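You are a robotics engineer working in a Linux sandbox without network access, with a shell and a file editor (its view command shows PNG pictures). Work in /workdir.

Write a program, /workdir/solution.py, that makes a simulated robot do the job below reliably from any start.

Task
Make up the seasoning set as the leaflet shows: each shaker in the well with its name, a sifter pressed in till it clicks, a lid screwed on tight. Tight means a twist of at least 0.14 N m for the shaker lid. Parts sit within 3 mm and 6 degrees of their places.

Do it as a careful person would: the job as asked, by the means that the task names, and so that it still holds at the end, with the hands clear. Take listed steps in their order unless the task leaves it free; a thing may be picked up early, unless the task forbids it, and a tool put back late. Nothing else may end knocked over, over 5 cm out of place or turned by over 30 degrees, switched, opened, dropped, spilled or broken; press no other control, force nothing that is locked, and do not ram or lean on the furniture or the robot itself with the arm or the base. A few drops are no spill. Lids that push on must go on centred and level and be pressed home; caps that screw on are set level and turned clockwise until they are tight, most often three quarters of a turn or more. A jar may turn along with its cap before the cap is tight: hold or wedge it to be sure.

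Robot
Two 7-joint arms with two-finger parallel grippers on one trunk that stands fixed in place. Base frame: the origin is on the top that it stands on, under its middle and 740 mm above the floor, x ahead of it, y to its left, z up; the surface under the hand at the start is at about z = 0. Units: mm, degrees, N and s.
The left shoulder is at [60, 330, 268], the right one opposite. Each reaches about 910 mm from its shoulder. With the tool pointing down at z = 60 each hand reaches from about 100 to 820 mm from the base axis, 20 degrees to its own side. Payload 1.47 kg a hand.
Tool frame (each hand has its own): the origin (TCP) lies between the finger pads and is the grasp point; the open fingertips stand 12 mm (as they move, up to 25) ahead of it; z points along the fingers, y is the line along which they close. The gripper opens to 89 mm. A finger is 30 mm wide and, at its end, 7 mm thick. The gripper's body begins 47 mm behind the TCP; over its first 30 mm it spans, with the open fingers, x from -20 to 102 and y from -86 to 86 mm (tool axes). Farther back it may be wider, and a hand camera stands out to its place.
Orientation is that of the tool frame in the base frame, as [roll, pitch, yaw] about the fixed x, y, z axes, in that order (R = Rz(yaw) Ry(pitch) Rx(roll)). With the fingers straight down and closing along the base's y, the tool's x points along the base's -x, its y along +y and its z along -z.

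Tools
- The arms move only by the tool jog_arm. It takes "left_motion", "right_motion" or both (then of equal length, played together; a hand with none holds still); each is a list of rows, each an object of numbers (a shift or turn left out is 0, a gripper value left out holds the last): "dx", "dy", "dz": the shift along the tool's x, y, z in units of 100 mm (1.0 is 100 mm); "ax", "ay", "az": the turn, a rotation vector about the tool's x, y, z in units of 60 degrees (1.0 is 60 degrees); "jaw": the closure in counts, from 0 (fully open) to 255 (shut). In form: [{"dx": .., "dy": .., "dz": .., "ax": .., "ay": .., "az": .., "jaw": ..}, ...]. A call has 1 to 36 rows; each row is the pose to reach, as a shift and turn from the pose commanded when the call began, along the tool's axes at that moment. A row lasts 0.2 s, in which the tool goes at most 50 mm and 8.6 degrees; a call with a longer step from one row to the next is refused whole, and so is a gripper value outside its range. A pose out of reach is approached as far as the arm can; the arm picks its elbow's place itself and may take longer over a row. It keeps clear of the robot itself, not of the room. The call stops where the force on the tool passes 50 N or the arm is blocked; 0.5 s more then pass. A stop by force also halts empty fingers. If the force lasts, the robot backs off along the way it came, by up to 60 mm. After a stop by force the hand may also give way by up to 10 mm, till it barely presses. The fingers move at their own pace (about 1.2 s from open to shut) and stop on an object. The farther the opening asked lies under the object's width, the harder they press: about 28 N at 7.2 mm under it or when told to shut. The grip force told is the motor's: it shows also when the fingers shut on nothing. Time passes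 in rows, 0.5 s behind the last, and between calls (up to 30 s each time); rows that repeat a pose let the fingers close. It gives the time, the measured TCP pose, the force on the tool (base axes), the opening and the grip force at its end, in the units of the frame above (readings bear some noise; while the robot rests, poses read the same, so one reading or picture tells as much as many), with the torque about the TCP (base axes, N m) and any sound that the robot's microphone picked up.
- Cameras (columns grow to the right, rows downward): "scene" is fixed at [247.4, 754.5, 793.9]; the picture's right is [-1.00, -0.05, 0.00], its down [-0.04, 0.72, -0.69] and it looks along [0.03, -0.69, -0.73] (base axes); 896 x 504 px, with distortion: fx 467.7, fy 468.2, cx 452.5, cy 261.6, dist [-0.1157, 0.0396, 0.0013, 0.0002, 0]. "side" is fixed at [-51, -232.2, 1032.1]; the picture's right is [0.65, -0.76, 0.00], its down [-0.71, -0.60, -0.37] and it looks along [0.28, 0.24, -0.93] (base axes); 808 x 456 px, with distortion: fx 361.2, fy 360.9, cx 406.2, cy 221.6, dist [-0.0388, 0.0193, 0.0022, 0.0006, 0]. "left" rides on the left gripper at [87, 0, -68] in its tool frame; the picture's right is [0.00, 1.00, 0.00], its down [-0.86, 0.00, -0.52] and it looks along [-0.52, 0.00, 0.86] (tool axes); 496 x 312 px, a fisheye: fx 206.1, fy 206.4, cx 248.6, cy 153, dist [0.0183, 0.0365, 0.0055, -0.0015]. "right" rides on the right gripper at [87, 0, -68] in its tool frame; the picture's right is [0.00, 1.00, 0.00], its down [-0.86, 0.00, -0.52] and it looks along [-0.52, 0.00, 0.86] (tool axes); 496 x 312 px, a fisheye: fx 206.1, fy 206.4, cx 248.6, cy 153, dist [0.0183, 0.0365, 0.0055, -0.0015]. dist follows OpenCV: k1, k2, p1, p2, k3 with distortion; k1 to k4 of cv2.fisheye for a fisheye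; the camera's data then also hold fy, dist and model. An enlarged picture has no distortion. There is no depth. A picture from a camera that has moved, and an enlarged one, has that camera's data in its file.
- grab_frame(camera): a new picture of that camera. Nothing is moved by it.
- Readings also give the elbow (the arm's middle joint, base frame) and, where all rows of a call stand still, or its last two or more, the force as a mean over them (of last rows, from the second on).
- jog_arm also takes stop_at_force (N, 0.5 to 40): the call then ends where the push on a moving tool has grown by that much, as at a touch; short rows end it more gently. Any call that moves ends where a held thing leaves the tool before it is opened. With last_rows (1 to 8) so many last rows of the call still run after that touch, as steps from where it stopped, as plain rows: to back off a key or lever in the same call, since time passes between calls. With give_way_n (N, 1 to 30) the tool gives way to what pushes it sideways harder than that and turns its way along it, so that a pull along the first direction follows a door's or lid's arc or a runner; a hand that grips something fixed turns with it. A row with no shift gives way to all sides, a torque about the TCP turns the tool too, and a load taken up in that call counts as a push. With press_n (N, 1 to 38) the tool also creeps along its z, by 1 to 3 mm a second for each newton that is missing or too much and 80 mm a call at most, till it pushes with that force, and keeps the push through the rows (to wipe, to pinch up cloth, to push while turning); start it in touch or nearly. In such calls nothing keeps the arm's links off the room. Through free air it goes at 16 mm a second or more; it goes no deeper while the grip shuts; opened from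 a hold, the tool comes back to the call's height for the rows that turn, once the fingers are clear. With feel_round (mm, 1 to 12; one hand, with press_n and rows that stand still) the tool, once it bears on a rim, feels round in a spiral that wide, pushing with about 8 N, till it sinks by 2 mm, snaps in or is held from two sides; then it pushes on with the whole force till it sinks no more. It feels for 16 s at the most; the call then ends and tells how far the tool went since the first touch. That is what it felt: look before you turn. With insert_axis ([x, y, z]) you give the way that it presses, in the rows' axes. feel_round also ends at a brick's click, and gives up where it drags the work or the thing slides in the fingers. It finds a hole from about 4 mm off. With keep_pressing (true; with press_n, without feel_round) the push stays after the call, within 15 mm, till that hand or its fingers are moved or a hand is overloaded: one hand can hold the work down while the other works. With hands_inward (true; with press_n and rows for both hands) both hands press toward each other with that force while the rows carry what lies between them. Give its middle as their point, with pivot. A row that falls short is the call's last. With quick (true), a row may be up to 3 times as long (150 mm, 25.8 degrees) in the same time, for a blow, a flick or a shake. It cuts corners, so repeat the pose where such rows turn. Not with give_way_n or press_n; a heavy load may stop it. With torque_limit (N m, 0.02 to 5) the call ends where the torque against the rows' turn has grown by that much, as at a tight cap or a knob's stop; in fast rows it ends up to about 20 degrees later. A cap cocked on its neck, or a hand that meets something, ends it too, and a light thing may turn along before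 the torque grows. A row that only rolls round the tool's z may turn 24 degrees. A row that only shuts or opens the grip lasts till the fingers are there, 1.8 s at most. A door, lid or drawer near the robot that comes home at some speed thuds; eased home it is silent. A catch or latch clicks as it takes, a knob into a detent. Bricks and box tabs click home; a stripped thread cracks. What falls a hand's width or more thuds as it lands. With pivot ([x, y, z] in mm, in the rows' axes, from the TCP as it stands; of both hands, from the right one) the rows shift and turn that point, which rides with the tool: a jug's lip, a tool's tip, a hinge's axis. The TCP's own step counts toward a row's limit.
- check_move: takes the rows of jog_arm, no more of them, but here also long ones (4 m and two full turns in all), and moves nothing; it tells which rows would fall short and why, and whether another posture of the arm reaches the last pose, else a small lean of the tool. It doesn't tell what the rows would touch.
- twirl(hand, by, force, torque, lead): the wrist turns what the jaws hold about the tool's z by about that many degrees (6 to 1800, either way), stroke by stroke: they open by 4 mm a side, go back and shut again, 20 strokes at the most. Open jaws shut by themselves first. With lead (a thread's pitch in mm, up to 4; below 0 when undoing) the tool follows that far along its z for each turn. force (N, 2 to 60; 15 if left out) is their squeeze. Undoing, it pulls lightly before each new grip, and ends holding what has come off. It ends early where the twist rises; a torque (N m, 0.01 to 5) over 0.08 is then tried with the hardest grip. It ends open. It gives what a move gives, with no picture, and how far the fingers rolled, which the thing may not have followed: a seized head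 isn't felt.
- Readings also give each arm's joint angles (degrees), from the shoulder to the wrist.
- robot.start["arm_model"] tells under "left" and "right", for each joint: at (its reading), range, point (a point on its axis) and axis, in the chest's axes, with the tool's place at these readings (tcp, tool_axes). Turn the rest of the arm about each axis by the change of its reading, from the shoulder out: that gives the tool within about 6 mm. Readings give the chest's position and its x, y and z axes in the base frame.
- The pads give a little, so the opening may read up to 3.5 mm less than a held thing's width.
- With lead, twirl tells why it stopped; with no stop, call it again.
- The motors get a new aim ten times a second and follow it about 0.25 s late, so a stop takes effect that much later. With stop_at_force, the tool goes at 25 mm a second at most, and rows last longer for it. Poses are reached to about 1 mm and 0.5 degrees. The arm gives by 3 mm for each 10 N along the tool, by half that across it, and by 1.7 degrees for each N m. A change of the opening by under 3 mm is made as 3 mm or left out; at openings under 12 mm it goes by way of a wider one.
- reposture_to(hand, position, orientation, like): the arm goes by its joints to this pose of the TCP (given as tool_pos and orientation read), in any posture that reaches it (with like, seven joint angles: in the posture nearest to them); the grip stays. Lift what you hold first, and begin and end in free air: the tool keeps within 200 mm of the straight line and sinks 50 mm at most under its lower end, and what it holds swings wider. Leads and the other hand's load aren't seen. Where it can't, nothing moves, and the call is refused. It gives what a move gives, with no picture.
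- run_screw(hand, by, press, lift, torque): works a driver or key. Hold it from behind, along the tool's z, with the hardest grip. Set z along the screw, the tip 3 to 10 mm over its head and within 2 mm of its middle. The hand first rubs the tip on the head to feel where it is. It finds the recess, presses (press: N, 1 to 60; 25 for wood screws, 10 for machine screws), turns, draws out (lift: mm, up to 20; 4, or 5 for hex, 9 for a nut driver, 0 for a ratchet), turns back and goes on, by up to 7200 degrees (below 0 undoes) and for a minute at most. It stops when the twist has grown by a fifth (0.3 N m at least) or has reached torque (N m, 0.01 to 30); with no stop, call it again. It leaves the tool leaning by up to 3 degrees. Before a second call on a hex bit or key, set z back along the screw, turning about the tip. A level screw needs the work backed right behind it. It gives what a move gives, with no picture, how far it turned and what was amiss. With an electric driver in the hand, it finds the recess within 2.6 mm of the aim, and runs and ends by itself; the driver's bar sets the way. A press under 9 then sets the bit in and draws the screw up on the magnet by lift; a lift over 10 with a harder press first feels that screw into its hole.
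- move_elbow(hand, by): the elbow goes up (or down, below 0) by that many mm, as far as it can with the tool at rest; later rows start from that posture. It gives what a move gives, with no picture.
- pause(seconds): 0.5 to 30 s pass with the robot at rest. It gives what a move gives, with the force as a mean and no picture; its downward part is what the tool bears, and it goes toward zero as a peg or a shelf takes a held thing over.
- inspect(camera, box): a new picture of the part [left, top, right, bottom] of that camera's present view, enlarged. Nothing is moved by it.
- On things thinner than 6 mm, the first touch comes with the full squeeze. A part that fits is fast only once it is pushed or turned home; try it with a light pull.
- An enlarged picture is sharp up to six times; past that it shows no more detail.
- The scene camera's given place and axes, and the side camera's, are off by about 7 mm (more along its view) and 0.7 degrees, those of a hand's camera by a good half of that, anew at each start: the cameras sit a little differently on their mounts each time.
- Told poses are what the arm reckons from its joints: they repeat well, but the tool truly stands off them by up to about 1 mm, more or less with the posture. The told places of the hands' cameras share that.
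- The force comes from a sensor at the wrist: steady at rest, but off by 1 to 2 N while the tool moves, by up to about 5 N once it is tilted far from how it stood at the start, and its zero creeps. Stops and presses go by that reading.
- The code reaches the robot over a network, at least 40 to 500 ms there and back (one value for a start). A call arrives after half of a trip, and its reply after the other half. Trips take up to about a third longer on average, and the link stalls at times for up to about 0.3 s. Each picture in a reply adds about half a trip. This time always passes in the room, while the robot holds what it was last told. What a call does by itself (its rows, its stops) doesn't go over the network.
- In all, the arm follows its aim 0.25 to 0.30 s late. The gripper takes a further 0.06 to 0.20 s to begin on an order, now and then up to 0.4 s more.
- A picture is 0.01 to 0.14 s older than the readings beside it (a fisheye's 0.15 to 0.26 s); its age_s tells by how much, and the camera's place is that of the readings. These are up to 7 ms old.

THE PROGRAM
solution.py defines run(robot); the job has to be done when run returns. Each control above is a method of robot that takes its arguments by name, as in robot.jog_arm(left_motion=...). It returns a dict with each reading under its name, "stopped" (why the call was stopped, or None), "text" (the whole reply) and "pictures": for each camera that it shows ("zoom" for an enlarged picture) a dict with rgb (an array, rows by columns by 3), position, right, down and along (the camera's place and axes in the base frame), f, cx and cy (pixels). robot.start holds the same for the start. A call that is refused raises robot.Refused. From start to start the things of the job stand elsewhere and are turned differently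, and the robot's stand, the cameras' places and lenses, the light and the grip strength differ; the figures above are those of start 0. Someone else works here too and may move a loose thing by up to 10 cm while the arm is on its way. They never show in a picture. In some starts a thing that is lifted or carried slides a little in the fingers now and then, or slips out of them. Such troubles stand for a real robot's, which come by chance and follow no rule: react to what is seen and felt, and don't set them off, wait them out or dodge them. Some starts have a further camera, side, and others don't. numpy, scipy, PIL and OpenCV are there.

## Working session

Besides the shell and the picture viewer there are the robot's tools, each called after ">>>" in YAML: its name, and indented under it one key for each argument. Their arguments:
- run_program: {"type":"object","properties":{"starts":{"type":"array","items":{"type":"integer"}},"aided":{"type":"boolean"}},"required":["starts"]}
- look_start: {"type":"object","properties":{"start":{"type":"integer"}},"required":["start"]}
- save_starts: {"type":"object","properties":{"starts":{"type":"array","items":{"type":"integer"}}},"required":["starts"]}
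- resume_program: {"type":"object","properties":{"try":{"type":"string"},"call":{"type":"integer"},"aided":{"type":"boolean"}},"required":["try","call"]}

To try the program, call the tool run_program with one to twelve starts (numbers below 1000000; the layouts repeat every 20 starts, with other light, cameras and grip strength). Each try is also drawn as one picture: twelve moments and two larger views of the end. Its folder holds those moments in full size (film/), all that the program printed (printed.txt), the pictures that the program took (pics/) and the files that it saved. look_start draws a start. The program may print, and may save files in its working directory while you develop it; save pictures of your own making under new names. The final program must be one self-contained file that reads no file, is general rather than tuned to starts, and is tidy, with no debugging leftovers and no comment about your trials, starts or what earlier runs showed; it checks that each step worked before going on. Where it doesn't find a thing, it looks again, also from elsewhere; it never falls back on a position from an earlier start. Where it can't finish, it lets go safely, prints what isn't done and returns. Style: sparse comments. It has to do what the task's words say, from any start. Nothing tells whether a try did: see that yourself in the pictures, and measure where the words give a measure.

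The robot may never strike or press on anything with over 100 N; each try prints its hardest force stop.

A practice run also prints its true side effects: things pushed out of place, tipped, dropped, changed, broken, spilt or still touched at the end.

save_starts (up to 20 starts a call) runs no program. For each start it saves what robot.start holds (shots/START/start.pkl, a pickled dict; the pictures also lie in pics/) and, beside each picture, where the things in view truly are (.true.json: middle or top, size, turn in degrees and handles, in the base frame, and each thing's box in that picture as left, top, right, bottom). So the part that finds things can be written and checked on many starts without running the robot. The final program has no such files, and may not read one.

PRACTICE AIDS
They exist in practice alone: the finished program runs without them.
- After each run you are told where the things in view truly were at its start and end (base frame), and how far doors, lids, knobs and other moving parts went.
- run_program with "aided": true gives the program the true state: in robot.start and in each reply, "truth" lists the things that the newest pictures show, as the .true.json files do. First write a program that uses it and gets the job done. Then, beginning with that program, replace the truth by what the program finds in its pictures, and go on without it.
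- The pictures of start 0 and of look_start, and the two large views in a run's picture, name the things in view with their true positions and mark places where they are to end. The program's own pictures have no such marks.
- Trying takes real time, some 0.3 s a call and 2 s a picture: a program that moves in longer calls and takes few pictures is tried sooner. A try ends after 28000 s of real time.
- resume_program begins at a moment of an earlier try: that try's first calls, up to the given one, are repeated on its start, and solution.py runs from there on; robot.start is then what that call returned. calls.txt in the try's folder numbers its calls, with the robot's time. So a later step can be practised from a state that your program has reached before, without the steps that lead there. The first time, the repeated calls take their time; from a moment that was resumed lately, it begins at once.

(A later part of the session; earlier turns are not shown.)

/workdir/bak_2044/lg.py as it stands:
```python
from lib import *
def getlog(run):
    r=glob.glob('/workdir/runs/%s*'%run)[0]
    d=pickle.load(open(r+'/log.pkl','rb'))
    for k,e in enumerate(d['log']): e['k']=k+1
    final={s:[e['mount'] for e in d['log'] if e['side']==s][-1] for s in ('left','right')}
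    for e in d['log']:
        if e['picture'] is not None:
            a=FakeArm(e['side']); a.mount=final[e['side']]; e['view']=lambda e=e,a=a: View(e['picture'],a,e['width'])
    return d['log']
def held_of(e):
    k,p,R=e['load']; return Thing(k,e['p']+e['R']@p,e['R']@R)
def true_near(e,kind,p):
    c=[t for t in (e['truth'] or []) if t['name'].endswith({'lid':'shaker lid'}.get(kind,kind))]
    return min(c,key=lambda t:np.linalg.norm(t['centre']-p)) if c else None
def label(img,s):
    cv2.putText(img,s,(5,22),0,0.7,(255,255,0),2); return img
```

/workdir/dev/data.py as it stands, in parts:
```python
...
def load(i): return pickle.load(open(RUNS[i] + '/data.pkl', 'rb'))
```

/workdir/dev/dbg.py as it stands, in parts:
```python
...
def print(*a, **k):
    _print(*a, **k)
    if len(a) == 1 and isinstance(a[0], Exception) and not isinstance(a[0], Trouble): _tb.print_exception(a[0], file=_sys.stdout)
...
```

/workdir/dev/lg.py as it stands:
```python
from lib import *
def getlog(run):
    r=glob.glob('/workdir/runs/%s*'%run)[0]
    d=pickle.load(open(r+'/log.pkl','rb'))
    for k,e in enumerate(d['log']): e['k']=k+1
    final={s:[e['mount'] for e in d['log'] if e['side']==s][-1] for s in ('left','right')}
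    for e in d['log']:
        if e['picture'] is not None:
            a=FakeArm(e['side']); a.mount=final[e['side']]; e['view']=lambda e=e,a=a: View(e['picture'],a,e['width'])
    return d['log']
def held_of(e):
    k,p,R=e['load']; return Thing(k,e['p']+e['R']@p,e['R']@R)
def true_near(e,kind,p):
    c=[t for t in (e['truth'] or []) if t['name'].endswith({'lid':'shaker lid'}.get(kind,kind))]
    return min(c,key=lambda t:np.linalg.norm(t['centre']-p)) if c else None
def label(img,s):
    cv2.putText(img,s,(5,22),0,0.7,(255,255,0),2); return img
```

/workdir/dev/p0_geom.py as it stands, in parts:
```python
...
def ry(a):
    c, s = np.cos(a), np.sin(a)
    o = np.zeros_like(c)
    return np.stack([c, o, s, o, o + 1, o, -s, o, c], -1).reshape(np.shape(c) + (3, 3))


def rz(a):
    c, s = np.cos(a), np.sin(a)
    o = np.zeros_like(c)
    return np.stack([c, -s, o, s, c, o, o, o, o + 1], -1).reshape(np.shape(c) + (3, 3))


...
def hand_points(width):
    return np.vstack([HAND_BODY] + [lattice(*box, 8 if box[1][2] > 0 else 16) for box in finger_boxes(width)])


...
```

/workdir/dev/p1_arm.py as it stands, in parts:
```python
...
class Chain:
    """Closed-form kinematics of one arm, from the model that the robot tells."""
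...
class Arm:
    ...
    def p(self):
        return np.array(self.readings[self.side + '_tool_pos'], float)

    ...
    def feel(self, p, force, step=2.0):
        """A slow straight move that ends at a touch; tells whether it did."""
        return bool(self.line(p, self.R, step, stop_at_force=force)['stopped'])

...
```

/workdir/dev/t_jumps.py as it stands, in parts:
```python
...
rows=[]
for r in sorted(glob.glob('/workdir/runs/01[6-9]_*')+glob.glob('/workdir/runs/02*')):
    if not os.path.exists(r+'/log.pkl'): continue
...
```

```bash
cd /workdir/dev; cat > t_ins.py <<'P'
from lg import *
import os
for r in sorted(glob.glob('/workdir/runs/01[6-9]_*')+glob.glob('/workdir/runs/02*')):
    if not os.path.exists(r+'/log.pkl'): continue
    L=pickle.load(open(r+'/log.pkl','rb'))['log']
    for k,e in enumerate(L):
        if e['load'] and e['args'].get('stop_at_force')==3.5 and e['load'][0]==sys.argv[1]:
            h=held_of(e); b=L[k-1]; n=L[k+1]
            t=true_near(b,h.kind,h.p); s=true_near(b,'shaker',h.p) if h.kind!='shaker' else None
            after=held_of(n).p[2] if n['load'] and 'press_n' in n['args'] else None
            print(os.path.basename(r),k+1,e['side'][0],'pos',h.p.round(1),'true off',None if s is None else np.subtract(t['centre'],s['centre'])[:2],'tilt',t and t['tilt'],'drift',(e['p']-b['p'])[:2].round(1),'F',e['force'],'press->',after and round(after,1), (n['p']-e['p'])[:2].round(1) if after else '', n['force'] if after else '')
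P
python3 t_ins.py sifter | cut -c1-220; python3 t_ins.py lid | cut -c1-220;  python3 t_ins.py shaker | cut -c1-220
```

```text
017_start0 462 l pos [329.7 189.8  82.6] true off [0. 1.] tilt 0 drift [ 0.4 -0.3] F [-0.3, -0.6, 0.5] press-> None  
017_start0 513 l pos [322.6 115.3  82.3] true off [1. 0.] tilt 0 drift [-0.2  0.2] F [-0.6, -0.7, 0.4] press-> None  
017_start0 557 r pos [317.2  38.5  82.9] true off [1. 0.] tilt 0 drift [0.  0.4] F [-0.4, -0.4, 1.0] press-> None  
017_start0 620 r pos [310.3 -36.1  82.4] true off [0. 0.] tilt 0 drift [0.1 0.3] F [-0.3, -0.3, 0.7] press-> None  
017_start13 390 l pos [277.8 267.3  82.8] true off [-1.  0.] tilt 1 drift [ 0.5 -0.3] F [-0.3, -0.5, 0.0] press-> None  
017_start13 430 l pos [274.2 191.5  82.4] true off [0. 0.] tilt 0 drift [ 0.2 -0.1] F [0.0, -0.3, -0.4] press-> None  
017_start14 273 l pos [312.6 218.2  82.7] true off [ 1. -1.] tilt 0 drift [-0.1  0.6] F [0.0, 0.0, 0.6] press-> None  
017_start14 339 r pos [321.4 143.1  84.4] true off [0. 0.] tilt 0 drift [-0.1 -0.4] F [-0.5, 0.3, 0.4] press-> 84.5 [0.3 0.5] [-1.4, -0.4, 4.9]
017_start14 390 r pos [328.1  67.5  84.1] true off [0. 1.] tilt 1 drift [-0.8 -0.2] F [-0.6, 0.7, 0.5] press-> 84.0 [0.2 0.1] [-1.6, 0.0, 5.2]
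017_start14 433 r pos [337.7  -5.5  84.4] true off [0. 1.] tilt 0 drift [ 0.  -0.3] F [-0.6, 0.6, 0.6] press-> 84.3 [0.  0.2] [-0.9, -0.5, 5.4]
017_start3 267 l pos [299.9 214.7  82.9] true off [0. 0.] tilt 0 drift [ 0.6 -0.2] F [-0.7, 0.3, 0.6] press-> None  
017_start3 361 l pos [307.4 141.1  82.4] true off [0. 0.] tilt 0 drift [0.2 0. ] F [-0.3, 0.4, 0.8] press-> None  
017_start3 402 r pos [315.5  68.3  82.7] true off [-1.  0.] tilt 1 drift [-0.2  0.3] F [-0.2, 0.4, 0.2] press-> None  
017_start3 443 r pos [323.4  -6.4  83. ] true off [0. 0.] tilt 0 drift [-0.2  0.2] F [-0.7, 0.4, 0.4] press-> None  
019_start1 479 l pos [286.9 264.7  83. ] true off [0. 0.] tilt 0 drift [0.5 0.6] F [-0.8, -0.8, 1.3] press-> None  
019_start1 724 l pos [279.  191.   87.3] true off [1. 1.] tilt 0 drift [ 0.5 -0.1] F [-1.5, -1.3, 0.8] press-> 86.7 [ 0.7 -0.3] [-1.8, -1.4, 4.5]
019_start1 876 l pos [278.7 189.8  87.1] true off [-1.  0.] tilt 0 drift [ 1.  -0.3] F [-2.3, -0.5, 1.1] press-> 87.0 [ 1.1 -0.4] [-2.6, 0.6, 6.4]
019_start1 892 l pos [277.7 190.4  86.5] true off [-1.  0.] tilt 0 drift [ 0.1 -0.2] F [-1.6, -0.7, 1.2] press-> 82.7 [ 0.9 -0.7] [-3.6, 0.4, 7.4]
019_start1 1036 l pos [268.3 115.1  82.9] true off [0. 0.] tilt 0 drift [ 0.  -0.3] F [-2.2, -0.5, 1.1] press-> None  
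019_start1 1394 l pos [259.3  40.3  86.7] true off [0. 0.] tilt 0 drift [-0.6 -0.6] F [-1.4, -0.4, 1.0] press-> 82.3 [ 0.3 -0.1] [-1.6, 1.5, 7.4]
019_start5 362 l pos [340.  305.3  82.7] true off [0. 0.] tilt 0 drift [0.5 0.1] F [0.1, 0.2, 0.7] press-> None  
019_start5 580 l pos [335.7 228.7  87.3] true off [-1. -1.] tilt 0 drift [0.1 0.7] F [0.4, 0.5, 0.3] press-> 86.8 [ 0.8 -0.1] [-1.4, 1.2, 6.8]
019_start5 732 l pos [336.7 230.3  82.9] true off [0. 0.] tilt 0 drift [-0.2  0.2] F [0.0, 0.5, 0.6] press-> None  
019_start5 859 r pos [335.4 154.   85.7] true off [0. 1.] tilt 0 drift [0.1 0. ] F [-0.6, -0.8, 0.2] press-> 82.2 [0.2 0.5] [-1.7, -3.4, 7.3]
019_start5 1561 r pos [332.5  79.   82.4] true off [-1.  0.] tilt 0 drift [0.7 0.2] F [-0.8, -0.1, 1.7] press-> None  
017_start0 657 r pos [331.1 187.1  85.9] true off [0. 1.] tilt 0 drift [ 0.3 -0.8] F [-0.7, -0.5, 0.6] press-> None  
017_start0 684 r pos [324.2 112.9  86.2] true off [0. 1.] tilt 0 drift [0.2 0. ] F [-0.6, -0.5, 0.9] press-> None  
017_start0 717 r pos [317.4  37.9  86.3] true off [0. 1.] tilt 0 drift [ 0.  -0.8] F [-0.5, -0.4, 0.9] press-> None  
017_start0 773 r pos [309.9 -36.6  85.8] true off [0. 0.] tilt 0 drift [-0.6 -0.4] F [-0.3, -0.7, 0.9] press-> None  
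017_start13 860 l pos [277.9 267.   86. ] true off [ 0. -1.] tilt 0 drift [ 0.3 -0.1] F [0.3, 0.0, -0.4] press-> None  
017_start13 894 r pos [274.8 190.9  86.2] true off [0. 1.] tilt 0 drift [-0.4  0.3] F [-0.5, 0.5, -0.2] press-> None  
017_start3 483 r pos [301.4 216.9  86.2] true off [0. 0.] tilt 0 drift [-0.1  0.4] F [-0.8, 0.0, 0.2] press-> None  
017_start3 517 r pos [308.5 142.8  86.6] true off [1. 0.] tilt 0 drift [0.  0.2] F [-0.9, 0.4, 0.2] press-> None  
017_start3 551 r pos [316.1  67.9  86.3] true off [ 0. -1.] tilt 1 drift [-0.3 -0.2] F [-0.7, -0.2, 0.3] press-> None  
017_start3 615 r pos [323.8  -6.1  86.5] true off [0. 0.] tilt 0 drift [-0.3  0.2] F [-0.8, 0.0, 0.2] press-> None  
017_start0 132 l pos [329.3 189.6  54. ] true off None tilt 0 drift [0.2 0.1] F [-0.6, -0.5, -1.5] press-> 46.3 [ 0.1 -0.3] [-3.9, -2.2, 5.0]
017_start0 169 l pos [322.3 115.1  62.9] true off None tilt 1 drift [ 0.1 -0.2] F [0.0, -0.6, -1.5] press-> 50.1 [-0.2 -0.2] [0.1, -0.6, -1.1]
017_start0 171 l pos [322.1 115.   46.5] true off None tilt 1 drift [0.  0.1] F [-0.5, -0.2, 0.5] press-> None  
017_start0 202 l pos [309.8 -33.4  46.6] true off None tilt 0 drift [0.3 0.1] F [0.3, -0.5, 0.0] press-> None  
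017_start0 423 l pos [315.5  40.6  63.6] true off None tilt 0 drift [-0.2 -0.2] F [-0.1, -0.4, -1.3] press-> 49.3 [-0.1 -0.1] [-0.1, -0.7, -1.4]
017_start13 143 l pos [265.1  42.3  46.3] true off None tilt 0 drift [ 0.6 -0.3] F [-0.7, -0.1, -0.7] press-> None  
017_start13 171 l pos [269.1 117.   46.5] true off None tilt 0 drift [ 0.2 -0.5] F [-0.2, -0.1, -0.2] press-> None  
017_start13 231 l pos [273.7 192.3  63. ] true off None tilt 0 drift [0.8 0.2] F [-0.7, 0.2, -1.4] press-> 51.5 [0. 0.] [-0.4, 0.1, -1.5]
017_start13 233 l pos [273.6 192.1  46.1] true off None tilt 0 drift [-0.1 -0.2] F [-0.9, 0.0, -0.1] press-> None  
017_start13 326 l pos [277.8 267.7  46.4] true off None tilt 0 drift [-0.4  0.6] F [0.1, -0.6, 0.0] press-> None  
017_start14 137 l pos [312.5 218.   46.9] true off None tilt 0 drift [ 0.6 -0.2] F [-0.3, 0.0, 0.5] press-> None  
017_start14 169 l pos [328.9  69.3  47. ] true off None tilt 0 drift [ 0.9 -0.1] F [-0.1, 0.0, 0.3] press-> None  
017_start14 202 l pos [320.6 143.8  46.6] true off None tilt 0 drift [ 0.3 -0.5] F [-0.1, 0.5, 0.1] press-> None  
017_start14 238 l pos [336.8  -5.   46.8] true off None tilt 0 drift [ 0.5 -0.4] F [0.2, 0.0, 0.4] press-> None  
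017_start3 135 l pos [314.9  66.   46.2] true off None tilt 0 drift [ 0.3 -0.3] F [-0.2, 0.2, 0.1] press-> None  
017_start3 168 l pos [299.6 215.4  46.8] true off None tilt 0 drift [-0.4  0. ] F [-0.6, -0.1, 0.2] press-> None  
017_start3 201 l pos [307.3 140.9  46.5] true off None tilt 0 drift [-0.4  0.1] F [-0.4, 0.7, 0.5] press-> None  
017_start3 234 l pos [323.1  -9.   46.6] true off None tilt 0 drift [ 0.4 -0.4] F [-0.1, 0.4, 0.5] press-> None  
018_start16 140 l pos [322.  306.4  47.1] true off None tilt 0 drift [-0.1  0. ] F [1.0, 0.2, 0.1] press-> None  
018_start16 170 l pos [325.4 231.9  46.7] true off None tilt 0 drift [0.3 0.2] F [0.6, -0.1, -0.1] press-> None  
018_start16 199 l pos [328.2 156.8  47.2] true off None tilt 0 drift [ 0.  -0.3] F [0.9, 0.1, 0.5] press-> None  
018_start16 229 l pos [330.5  81.7  47.3] true off None tilt 0 drift [-0.1 -0.1] F [0.6, 0.3, -0.1] press-> None  
018_start2 134 l pos [326.5 203.   46.4] true off None tilt 0 drift [0.5 0.5] F [-0.1, 0.0, 0.1] press-> None  
018_start2 169 l pos [321.4  54.1  46.5] true off None tilt 0 drift [-0.2  0.7] F [0.3, -0.1, 0.3] press-> None  
018_start2 198 l pos [324.7 127.8  46.7] true off None tilt 0 drift [ 0.2 -0.5] F [-0.2, 0.0, 0.3] press-> None  
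018_start2 230 l pos [317.7 -22.6  47. ] true off None tilt 1 drift [-0.5 -0.6] F [-0.1, 0.1, 0.5] press-> None  
018_start8 139 l pos [225.  317.1  64.9] true off None tilt 0 drift [-0.5 -0.7] F [-0.4, -0.3, -1.2] press-> 58.5 [0.2 0.2] [-0.2, -2.7, -0.3]
018_start8 141 l pos [225.5 317.2  58.1] true off None tilt 1 drift [0.2 0.1] F [-0.3, -0.8, -0.9] press-> None  
018_start8 154 l pos [225.7 316.2  46.6] true off None tilt 0 drift [0.6 0.8] F [-0.3, 0.1, -0.6] press-> None  
018_start8 186 l pos [237.5  90.8  46.6] true off None tilt 0 drift [-0.3  0.6] F [-0.5, -0.1, -0.3] press-> None  
018_start8 225 l pos [230.9 241.5  47. ] true off None tilt 1 drift [0.3 1.1] F [-0.7, -0.1, 0.4] press-> None  
018_start8 256 l pos [235.  166.   46.6] true off None tilt 0 drift [1.  0.2] F [-0.5, -0.3, 0.4] press-> None  
018_start9 136 l pos [278.3 248.4  46.7] true off None tilt 0 drift [ 0.6 -0.5] F [-0.3, 0.5, 0.5] press-> None  
018_start9 165 l pos [274.9  98.4  46.8] true off None tilt 0 drift [ 0.3 -0.6] F [0.0, 0.5, 0.4] press-> None  
018_start9 203 l pos [275.8 173.4  46.4] true off None tilt 0 drift [-0.6 -0.7] F [-0.2, 0.2, 0.2] press-> None  
018_start9 241 l pos [273.2  23.   63. ] true off None tilt 0 drift [-0.3  0.2] F [-0.1, 0.6, -1.3] press-> 49.8 [ 0.1 -0.1] [0.0, 0.5, -1.0]
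018_start9 243 l pos [273.2  22.8  46.7] true off None tilt 0 drift [-0.1 -0.1] F [-0.4, 0.2, 0.1] press-> None  
019_start1 142 l pos [259.7  40.7  63.1] true off None tilt 0 drift [0.2 0.1] F [-0.3, -0.4, -0.9] press-> 49.4 [-0.1  0.1] [0.0, -0.4, -0.5]
019_start1 176 l pos [277.9 190.5  47.1] true off None tilt 0 drift [0.2 0.8] F [0.3, -0.8, 0.0] press-> None  
019_start1 369 l pos [286.9 264.1  46.9] true off None tilt 0 drift [-0.1 -0.3] F [-0.7, -0.5, 1.1] press-> None  
019_start1 433 l pos [268.4 116.   46.8] true off None tilt 0 drift [-0.1  0.8] F [-0.9, -0.2, 1.6] press-> None  
019_start5 146 l pos [339.9 305.1  47.2] true off None tilt 0 drift [0.9 0.6] F [-0.4, 0.1, 0.3] press-> None  
019_start5 174 l pos [334.1 154.7  46.9] true off None tilt 0 drift [ 0.5 -0.2] F [-0.3, 0.1, 0.2] press-> None  
019_start5 245 l pos [336.6 230.4  46.7] true off None tilt 0 drift [-0.1 -0.4] F [0.2, 0.0, 0.4] press-> None  
019_start5 315 l pos [331.5  79.7  47. ] true off None tilt 0 drift [ 0.5 -0.2] F [0.4, -0.1, -0.1] press-> None  
```

```bash
cd /workdir/dev; cat > t_self.py <<'P'
from lg import *
import os
rows=[]
for r in sorted(glob.glob('/workdir/runs/01[6-9]_*')+glob.glob('/workdir/runs/02*')):
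    if not os.path.exists(r+'/log.pkl'): continue
    D=pickle.load(open(r+'/log.pkl','rb')); L=D['log']; last={}
    if 'start' in D: ch={s:Chain(D['start']['arm_model'][s],np.array(D['start']['chest position'])) for s in('left','right')}
    else: continue
    for k,e in enumerate(L):
        s=e['side']
        if e['control']=='reposture_to' and s in last:
            like=np.array(e['args']['like']); moved=np.linalg.norm(e['p']-e['args']['position'])<5
            p=np.array(e['args']['position']); R=Rotation.from_euler('xyz',e['args']['orientation'],degrees=True).as_matrix()
            other=[x for x in L[:k][::-1] if x['side']!=s][:1]
            rows.append(dict(run=os.path.basename(r),k=k+1,side=s,q0=last[s],q=like if not moved else e['q'],ok=moved,p=p,R=R,w=e['width'],sh=ch[s].shoulder,oq=other[0]['q'] if other else None,stopped=e['stopped']))
        last[s]=e['q']
c=ch['right']; print(c.sign,c.upper,c.fore,c.hand,c.limits.T, ch['left'].sign)
pickle.dump((rows,ch),open('self.pkl','wb'))
P
python3 t_self.py; cat > t_self2.py <<'P'
from lg import *
rows,ch=pickle.load(open('self.pkl','rb'))
def fk(c,q):
    a=np.radians(np.array(q)*c.sign)
    R3=rz(a[0])@ry(a[1])@rz(a[2]); R4=R3@ry(a[3]); 
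    el=c.shoulder+R3@c.upper; wr=el+R4@c.fore
    return el,wr,R3,R4
out=[]
for r in rows:
    if np.abs(r['q']-r['q0'])[:6].max()>70 or r['stopped'] and not r['ok'] and 'blocked' in r['stopped']: continue
    c=ch[r['side']]; el,wr,R3,R4=fk(c,r['q'])
    pts=hand_points(r['w'])@r['R'].T+r['p']
    a=np.radians(r['q'][0]*c.sign[0]); loc=(pts-c.shoulder)@rz(a)
    lump=np.linalg.norm(loc-[0,70,0],axis=1).min(); lump2=np.linalg.norm(loc-[0,-70,0],axis=1).min()
    col=np.hypot(loc[:,0],loc[:,1])[loc[:,2]<60].min() if (loc[:,2]<60).any() else 999
    wl=(wr-c.shoulder)@rz(a)
    out.append((min(lump,col),r['run'],r['k'],r['side'][0],r['ok'],r['q'].round(),round(lump),round(lump2),round(col),wl.round(),r['p'].round()))
out.sort(key=lambda o:o[0])
for o in out[:75]: print(*o[1:])
print('other fails')
for o in out[75:]:
    if not o[4]: print(*o[1:])
P
python3 t_self2.py | cut -c1-200
```

```text
[1. 1. 1. 1. 1. 1. 1.] [ 52.5   -0.   293.06] [-77.44   0.   342.5 ] [-76.06   0.   246.76] [[-175. -116. -175.   -3. -175.  -95. -175.]
 [ 175.  118.  175.  181.  175.  178.  175.]] [-1.  1. -1.  1. -1.  1. -1.]
019_start5 954 r False [  9. -83.  37. 170.  36. 101.  -4.] 38 143 85 [ 49. 114. 145.] [ 122. -203.  157.]
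019_start5 1190 r False [ 10. -89.  49. 170.  41. 103. -48.] 40 149 90 [ 33. 141. 124.] [ 122. -204.  140.]
019_start5 956 r False [ 10. -85.  45. 166.  35. 102. -38.] 42 151 93 [ 34. 148. 148.] [ 122. -204.  165.]
019_start5 1192 r False [ 10. -82.  38. 166.  32. 102. -32.] 43 145 86 [ 43. 130. 161.] [ 125. -206.  175.]
019_start5 948 r False [  9. -86.  46. 171.  40. 101. -34.] 44 146 86 [ 42. 132. 126.] [ 125. -206.  140.]
019_start5 1232 r False [  9. -84.  42. 165.  35. 102. -46.] 45 157 99 [ 34. 146. 159.] [ 124. -196.  175.]
019_start5 950 r False [  9. -81.  35. 167.  31. 101. -18.] 46 144 82 [ 50. 118. 163.] [ 128. -209.  175.]
019_start5 1008 r False [  9. -81.  35. 167.  32. 101. -18.] 46 145 83 [ 49. 120. 163.] [ 127. -208.  175.]
019_start5 1228 r False [ 12. -91.  57. 173.  49. 102. -48.] 47 154 91 [ 36. 141.  94.] [ 121. -203.  110.]
019_start5 946 r False [ 12. -91.  56. 174.  49. 101. -48.] 48 153 90 [ 37. 139.  94.] [ 122. -204.  110.]
019_start5 1004 r False [ 12. -91.  57. 173.  49. 102. -48.] 48 155 91 [ 36. 141.  94.] [ 121. -202.  110.]
019_start1 1170 r False [ 10. -95.  21. 149.  26. 117. -78.] 49 181 114 [-65. 106. 272.] [  75. -195.  305.]
019_start5 1230 r False [  9. -89.  55. 174.  49. 101. -36.] 50 152 86 [ 40. 136.  96.] [ 124. -205.  110.]
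019_start5 1006 r False [  9. -89.  55. 174.  49. 101. -36.] 50 152 87 [ 40. 137.  96.] [ 124. -205.  110.]
019_start1 1183 r False [ 11. -86.  44. 163.  41. 107. -38.] 50 168 103 [ 23. 158. 162.] [  92. -172.  175.]
019_start5 1237 r True [ 14. -87.  50. 169.  42. 100. -58.] 50 159 95 [ 35. 147. 122.] [ 119. -194.  140.]
019_start5 1019 r True [ 15. -88.  50. 169.  42. 100. -58.] 51 160 95 [ 35. 146. 122.] [ 119. -194.  140.]
019_start5 1026 r False [-30. -66.  43. 141.  25. 123. 152.] 51 186 118 [ 29. 226. 249.] [ 149. -204.  270.]
019_start5 1018 r False [  8. -86.  51. 175.  47.  99. -22.] 53 151 83 [ 48. 125.  97.] [ 127. -208.  110.]
019_start5 957 r False [  9. -86.  51. 175.  47.  98. -22.] 53 150 82 [ 49. 124.  97.] [ 128. -209.  110.]
019_start5 1196 r False [  9. -86.  51. 175.  47.  98. -22.] 53 150 82 [ 49. 124.  97.] [ 127. -209.  110.]
019_start5 1011 r False [ 10. -84.  52. 178.  50.  95.  -8.] 53 145 83 [ 55. 111.  82.] [ 129. -211.   94.]
019_start5 1195 r False [ 10. -84.  51. 178.  50.  95.  -8.] 54 145 83 [ 56. 109.  83.] [ 129. -212.   95.]
019_start5 953 r False [ 10. -84.  51. 178.  50.  95.  -8.] 54 144 83 [ 56. 109.  83.] [ 129. -212.   95.]
019_start5 1236 r False [  8. -81.  47. 176.  45.  94.  -8.] 56 150 89 [ 59. 114.  98.] [ 136. -209.  110.]
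019_start5 955 r False [  8. -86.  55. 173.  49.  98. -36.] 56 159 94 [ 44. 141.  96.] [ 130. -200.  110.]
019_start1 1200 r False [ 10. -85.  52. 156.  42. 116. -34.] 57 192 122 [  4. 207. 161.] [  52. -168.  175.]
019_start5 1014 r True [ 12. -77.  32. 164.  28. 100. -14.] 57 146 86 [ 58. 115. 178.] [ 129. -205.  190.]
019_start5 1013 r False [  9. -81.  32. 150.  23. 110. -72.] 58 186 119 [  4. 152. 249.] [ 113. -193.  270.]
019_start5 1015 r False [ 10. -83.  54. 173.  48.  96. -34.] 59 159 95 [ 49. 138.  96.] [ 129. -199.  110.]
019_start5 1238 r False [ 17. -90.  63. 174.  55.  98. -58.] 59 166 95 [ 40. 146.  75.] [ 119. -194.   93.]
019_start5 1017 r False [  9. -83.  45. 154.  27. 108. -72.] 60 185 115 [  5. 194. 192.] [ 113. -194.  220.]
019_start5 1020 r False [ 17. -90.  63. 174.  54.  98. -58.] 60 167 95 [ 40. 146.  75.] [ 119. -194.   93.]
019_start5 963 r True [-28. -65.  71. 161.  50.  99. 152.] 60 181 90 [ 39. 223.  68.] [ 149. -205.   88.]
019_start1 1166 r False [ 10. -85.  22. 152.  24. 110. -58.] 62 177 128 [ -5. 106. 262.] [ 113. -196.  286.]
019_start5 1235 r False [ 11. -83.  58. 175.  52.  94. -34.] 62 161 94 [ 51. 137.  79.] [ 129. -199.   93.]
019_start5 959 r False [ 11. -76.  30. 150.  21. 108. -56.] 65 191 125 [ 25. 145. 252.] [ 119. -195.  270.]
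019_start1 1185 r False [ 10. -87.  36. 157.  33. 114. -38.] 65 166 90 [  6. 150. 207.] [  80. -183.  220.]
019_start1 1177 r False [  9. -87.  26. 149.  29. 116. -72.] 66 191 135 [-26. 131. 266.] [  78. -178.  285.]
019_start5 1021 r True [ 10. -77.  30. 150.  22. 108. -57.] 67 193 126 [ 23. 147. 252.] [ 119. -194.  270.]
019_start5 1022 r True [  9. -76.  30. 150.  22. 108. -58.] 68 193 126 [ 26. 148. 252.] [ 125. -195.  270.]
019_start5 1023 r True [  8. -75.  30. 150.  21. 107. -58.] 70 192 126 [ 30. 146. 252.] [ 131. -197.  270.]
019_start5 962 r True [-32. -62.  39. 131.  20. 129. 152.] 70 191 115 [ 22. 226. 309.] [ 149. -205.  330.]
019_start1 1167 r True [ 10. -82.  19. 150.  24. 109. -55.] 70 182 131 [  3.  93. 275.] [ 120. -195.  299.]
019_start1 1171 r True [ 12. -86.  19. 146.  26. 116. -71.] 70 197 126 [-32.  99. 297.] [  77. -186.  322.]
019_start1 1172 r False [ 14. -94.  25. 147.  33. 122. -92.] 70 196 133 [-69. 128. 273.] [  28. -173.  296.]
019_start5 1010 r True [ 11. -76.  25. 161.  24. 103.  -1.] 72 140 83 [ 58. 101. 208.] [ 129. -211.  220.]
017_start0 331 l True [ 16. -93. -27. 178.   2.  87. 104.] 78 77 72 [ 40.  64. 127.] [187. 239. 190.]
019_start5 952 r True [ 10. -76.  25. 161.  24. 103.  -1.] 72 138 83 [ 58.  99. 208.] [ 129. -212.  220.]
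019_start5 1194 r True [ 11. -76.  25. 161.  24. 103.  -1.] 72 139 83 [ 58.  99. 208.] [ 129. -212.  220.]
017_start0 326 l True [ 19. -91. -23. 174.   6.  88. 106.] 87 80 73 [ 36.  66. 156.] [186. 238. 220.]
017_start0 329 l True [ 25. -87. -20. 165.   8.  90. 112.] 85 90 73 [ 29.  75. 202.] [186. 238. 270.]
017_start3 567 r True [  8. -78.  10. 166.   9.  92.  14.] 89 111 73 [ 63.  35. 198.] [ 193. -273.  220.]
017_start0 328 l True [ 24. -86. -20. 165.   8.  90. 110.] 87 89 73 [ 30.  72. 203.] [186. 237. 270.]
017_start3 565 r True [ 10. -81.  12. 174.  11.  87.  14.] 77 106 73 [ 64.  33. 154.] [ 193. -273.  175.]
017_start3 568 r True [  8. -78.  10. 166.   9.  92.  14.] 89 111 73 [ 63.  35. 199.] [ 193. -273.  220.]
017_start3 573 r True [ 11. -80.  10. 173.   9.  87.   1.] 75 105 74 [ 65.  29. 161.] [ 193. -273.  182.]
019_start5 1025 r True [ 10. -56.  24. 146.  18. 107.  88.] 74 162 105 [116. 125. 259.] [ 143. -201.  270.]
019_start5 1234 r True [  7. -78.  33. 158.  27. 104. -32.] 74 164 94 [ 41. 138. 206.] [ 129. -199.  220.]
017_start0 575 r True [ 10. -77.  60. 162.  39.  96. -65.] 75 192 127 [ 33. 202. 115.] [ 126. -179.  140.]
019_start1 1173 r True [ 11. -85.  18. 144.  26. 117. -71.] 75 203 127 [-34.  99. 305.] [  77. -186.  330.]
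019_start5 1016 r True [ 11. -76.  28. 160.  25. 103. -14.] 76 151 86 [ 55. 115. 207.] [ 128. -205.  220.]
019_start5 1012 r True [ 10. -72.  21. 152.  20. 108.   1.] 76 148 98 [ 57.  99. 259.] [ 128. -211.  270.]
019_start1 1198 r True [ 10. -74.  53. 155.  40. 108. -31.] 76 206 137 [ 28. 214. 162.] [  71. -154.  175.]
019_start5 958 r True [ 10. -72.  20. 152.  20. 108.   0.] 77 144 97 [ 57.  98. 258.] [ 130. -212.  270.]
019_start5 1007 r True [ 10. -69.  32. 166.  25.  88. -32.] 77 159 112 [ 83. 114. 160.] [ 175. -210.  175.]
019_start5 1231 r True [ 10. -69.  32. 166.  25.  87. -31.] 78 159 113 [ 83. 114. 160.] [ 176. -210.  175.]
019_start1 1174 r True [ 14. -90.  22. 141.  29. 124. -98.] 78 199 124 [-75. 122. 307.] [  22. -180.  330.]
019_start5 1197 r True [  8. -55.  32. 173.  32.  81.   8.] 79 156 96 [115.  90.  99.] [ 145. -215.  110.]
019_start5 1005 r True [ 10. -69.  38. 170.  30.  83. -32.] 80 160 112 [ 83. 115. 126.] [ 175. -210.  142.]
019_start5 1229 r True [ 10. -68.  38. 170.  30.  82. -32.] 80 160 113 [ 84. 115. 125.] [ 175. -210.  141.]
019_start1 1179 r True [ 10. -54.  35. 166.  31.  86.   4.] 81 172 114 [118. 120. 128.] [ 141. -191.  138.]
019_start1 1182 r True [ 11. -56.  30. 162.  27.  92.   5.] 83 161 114 [120. 116. 165.] [ 142. -191.  175.]
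017_start0 574 r True [ 12. -60.  37. 167.  27.  83. -24.] 83 164 117 [102. 122. 128.] [ 162. -206.  140.]
019_start5 1198 r True [  6. -53.  37. 174.  37.  78.   5.] 83 161 96 [110.  98.  80.] [ 145. -215.   91.]
other fails
017_start0 245 l False [ 33.  38.  -0. 168.  61. -72.  26.] 142 156 119 [ 139.    0. -143.] [392. 383.  64.]
018_start8 347 r False [ -2. -50.  54. 174.  46.  30. 118.] 126 218 154 [ 93. 131.  47.] [ 325. -198.  118.]
018_start8 349 r False [ -2. -50.  54. 174.  46.  30. 118.] 126 218 154 [ 93. 131.  47.] [ 325. -198.  118.]
019_start1 1219 r False [ 14. -49.  75. 170.  25.  41. -22.] 131 244 173 [ 56. 181.  18.] [ 226. -142.   80.]
019_start1 1220 r False [ 13. -44.  71. 170.  17.  38. -18.] 135 246 178 [ 66. 176.  21.] [ 237. -143.   80.]
018_start8 348 r False [ -4. -47.  56. 171.  33.  32. 136.] 142 235 181 [ 94. 152.  52.] [ 326. -190.  118.]
018_start8 350 r False [ -4. -47.  56. 171.  33.  32. 136.] 142 235 181 [ 94. 152.  52.] [ 326. -190.  118.]
017_start0 240 l False [-62. -24.  75. 170.  44.  -6.  32.] 244 113 173 [  56. -184.   -8.] [413. 409.  96.]
017_start0 220 l False [-59. -25.  75. 170.  49.  -4.  54.] 247 125 178 [  58. -181.   -7.] [407. 401.  96.]
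017_start0 230 l False [-59. -24.  74. 170.  47.  -5.  50.] 248 120 178 [  59. -179.   -8.] [407. 403.  96.]
017_start0 374 l False [ 14.   6.  31. 162. -54. -34. -78.] 237 145 182 [ 198. -121.  -29.] [206. -63. 117.]
017_start0 221 l False [-56. -26.  68. 170.  43.  -0.  72.] 243 141 184 [  77. -176.    4.] [408. 404. 100.]
017_start0 222 l False [-56. -26.  68. 170.  43.  -0.  72.] 243 141 184 [  77. -176.    4.] [408. 404. 100.]
017_start0 231 l False [-57. -25.  68. 170.  41.  -1.  66.] 248 139 188 [  77. -174.    2.] [408. 406.  99.]
017_start3 302 l False [  47.  -16.  -15.  149.   -6.   47. -138.] 266 276 259 [263.  75. 119.] [357. 146. 140.]
019_start5 1072 l False [ 93.  -5.  -1. 119.  -0.  66. -88.] 381 383 377 [371.   4. 227.] [  45. -118.  249.]
019_start5 485 r False [ -27.   14.   23.  117.   -7.   51. -150.] 379 439 403 [399. 157. 117.] [ 563. -374.  138.]
017_start0 301 r False [ 21.  10.  54. 109.  -9.  66. -72.] 379 487 431 [277. 325. 213.] [218. 146. 234.]
019_start5 1067 l False [ 121.   -1.  -16.  117.   -0.   64. -120.] 381 415 397 [375. 106. 212.] [ -59. -120.  233.]
019_start5 1068 l False [ 122.   -0.  -14.  117.  -11.   62. -104.] 389 432 404 [381.  93. 209.] [ -57. -133.  235.]
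019_start5 482 r False [ -19.   14.   16.  116.   -5.   51. -136.] 400 452 419 [418. 107. 117.] [ 566. -369.  138.]
019_start5 1048 l False [  17.    1.   88.  121.  -21.   46. -122.] 483 343 413 [  18. -385.  181.] [ -30. -182.  230.]
019_start1 439 l False [ 93.  -3.   4. 104. -10.  77. -92.] 419 418 432 [389. -28. 303.] [  41. -144.  330.]
019_start5 1049 l False [  71.    4.   39.  119.  -26.   52. -100.] 472 387 422 [ 315. -245.  176.] [ -55. -168.  216.]
019_start5 1050 l False [  77.    8.   27.  100.   -4.   73. -120.] 484 418 450 [ 400. -185.  257.] [ -48. -175.  278.]
019_start5 1047 l False [  84.    9.   23.  100.  -14.   70. -106.] 484 445 458 [ 412. -160.  251.] [ -47. -188.  278.]
019_start5 1046 l False [ 87.  12.  21.  95. -15.  75. -98.] 490 455 466 [ 437. -146.  255.] [ -50. -196.  278.]
019_start5 1052 l False [109.  20.   8.  89. -16.  74. -84.] 502 496 495 [494. -53. 219.] [-133. -201.  242.]
```

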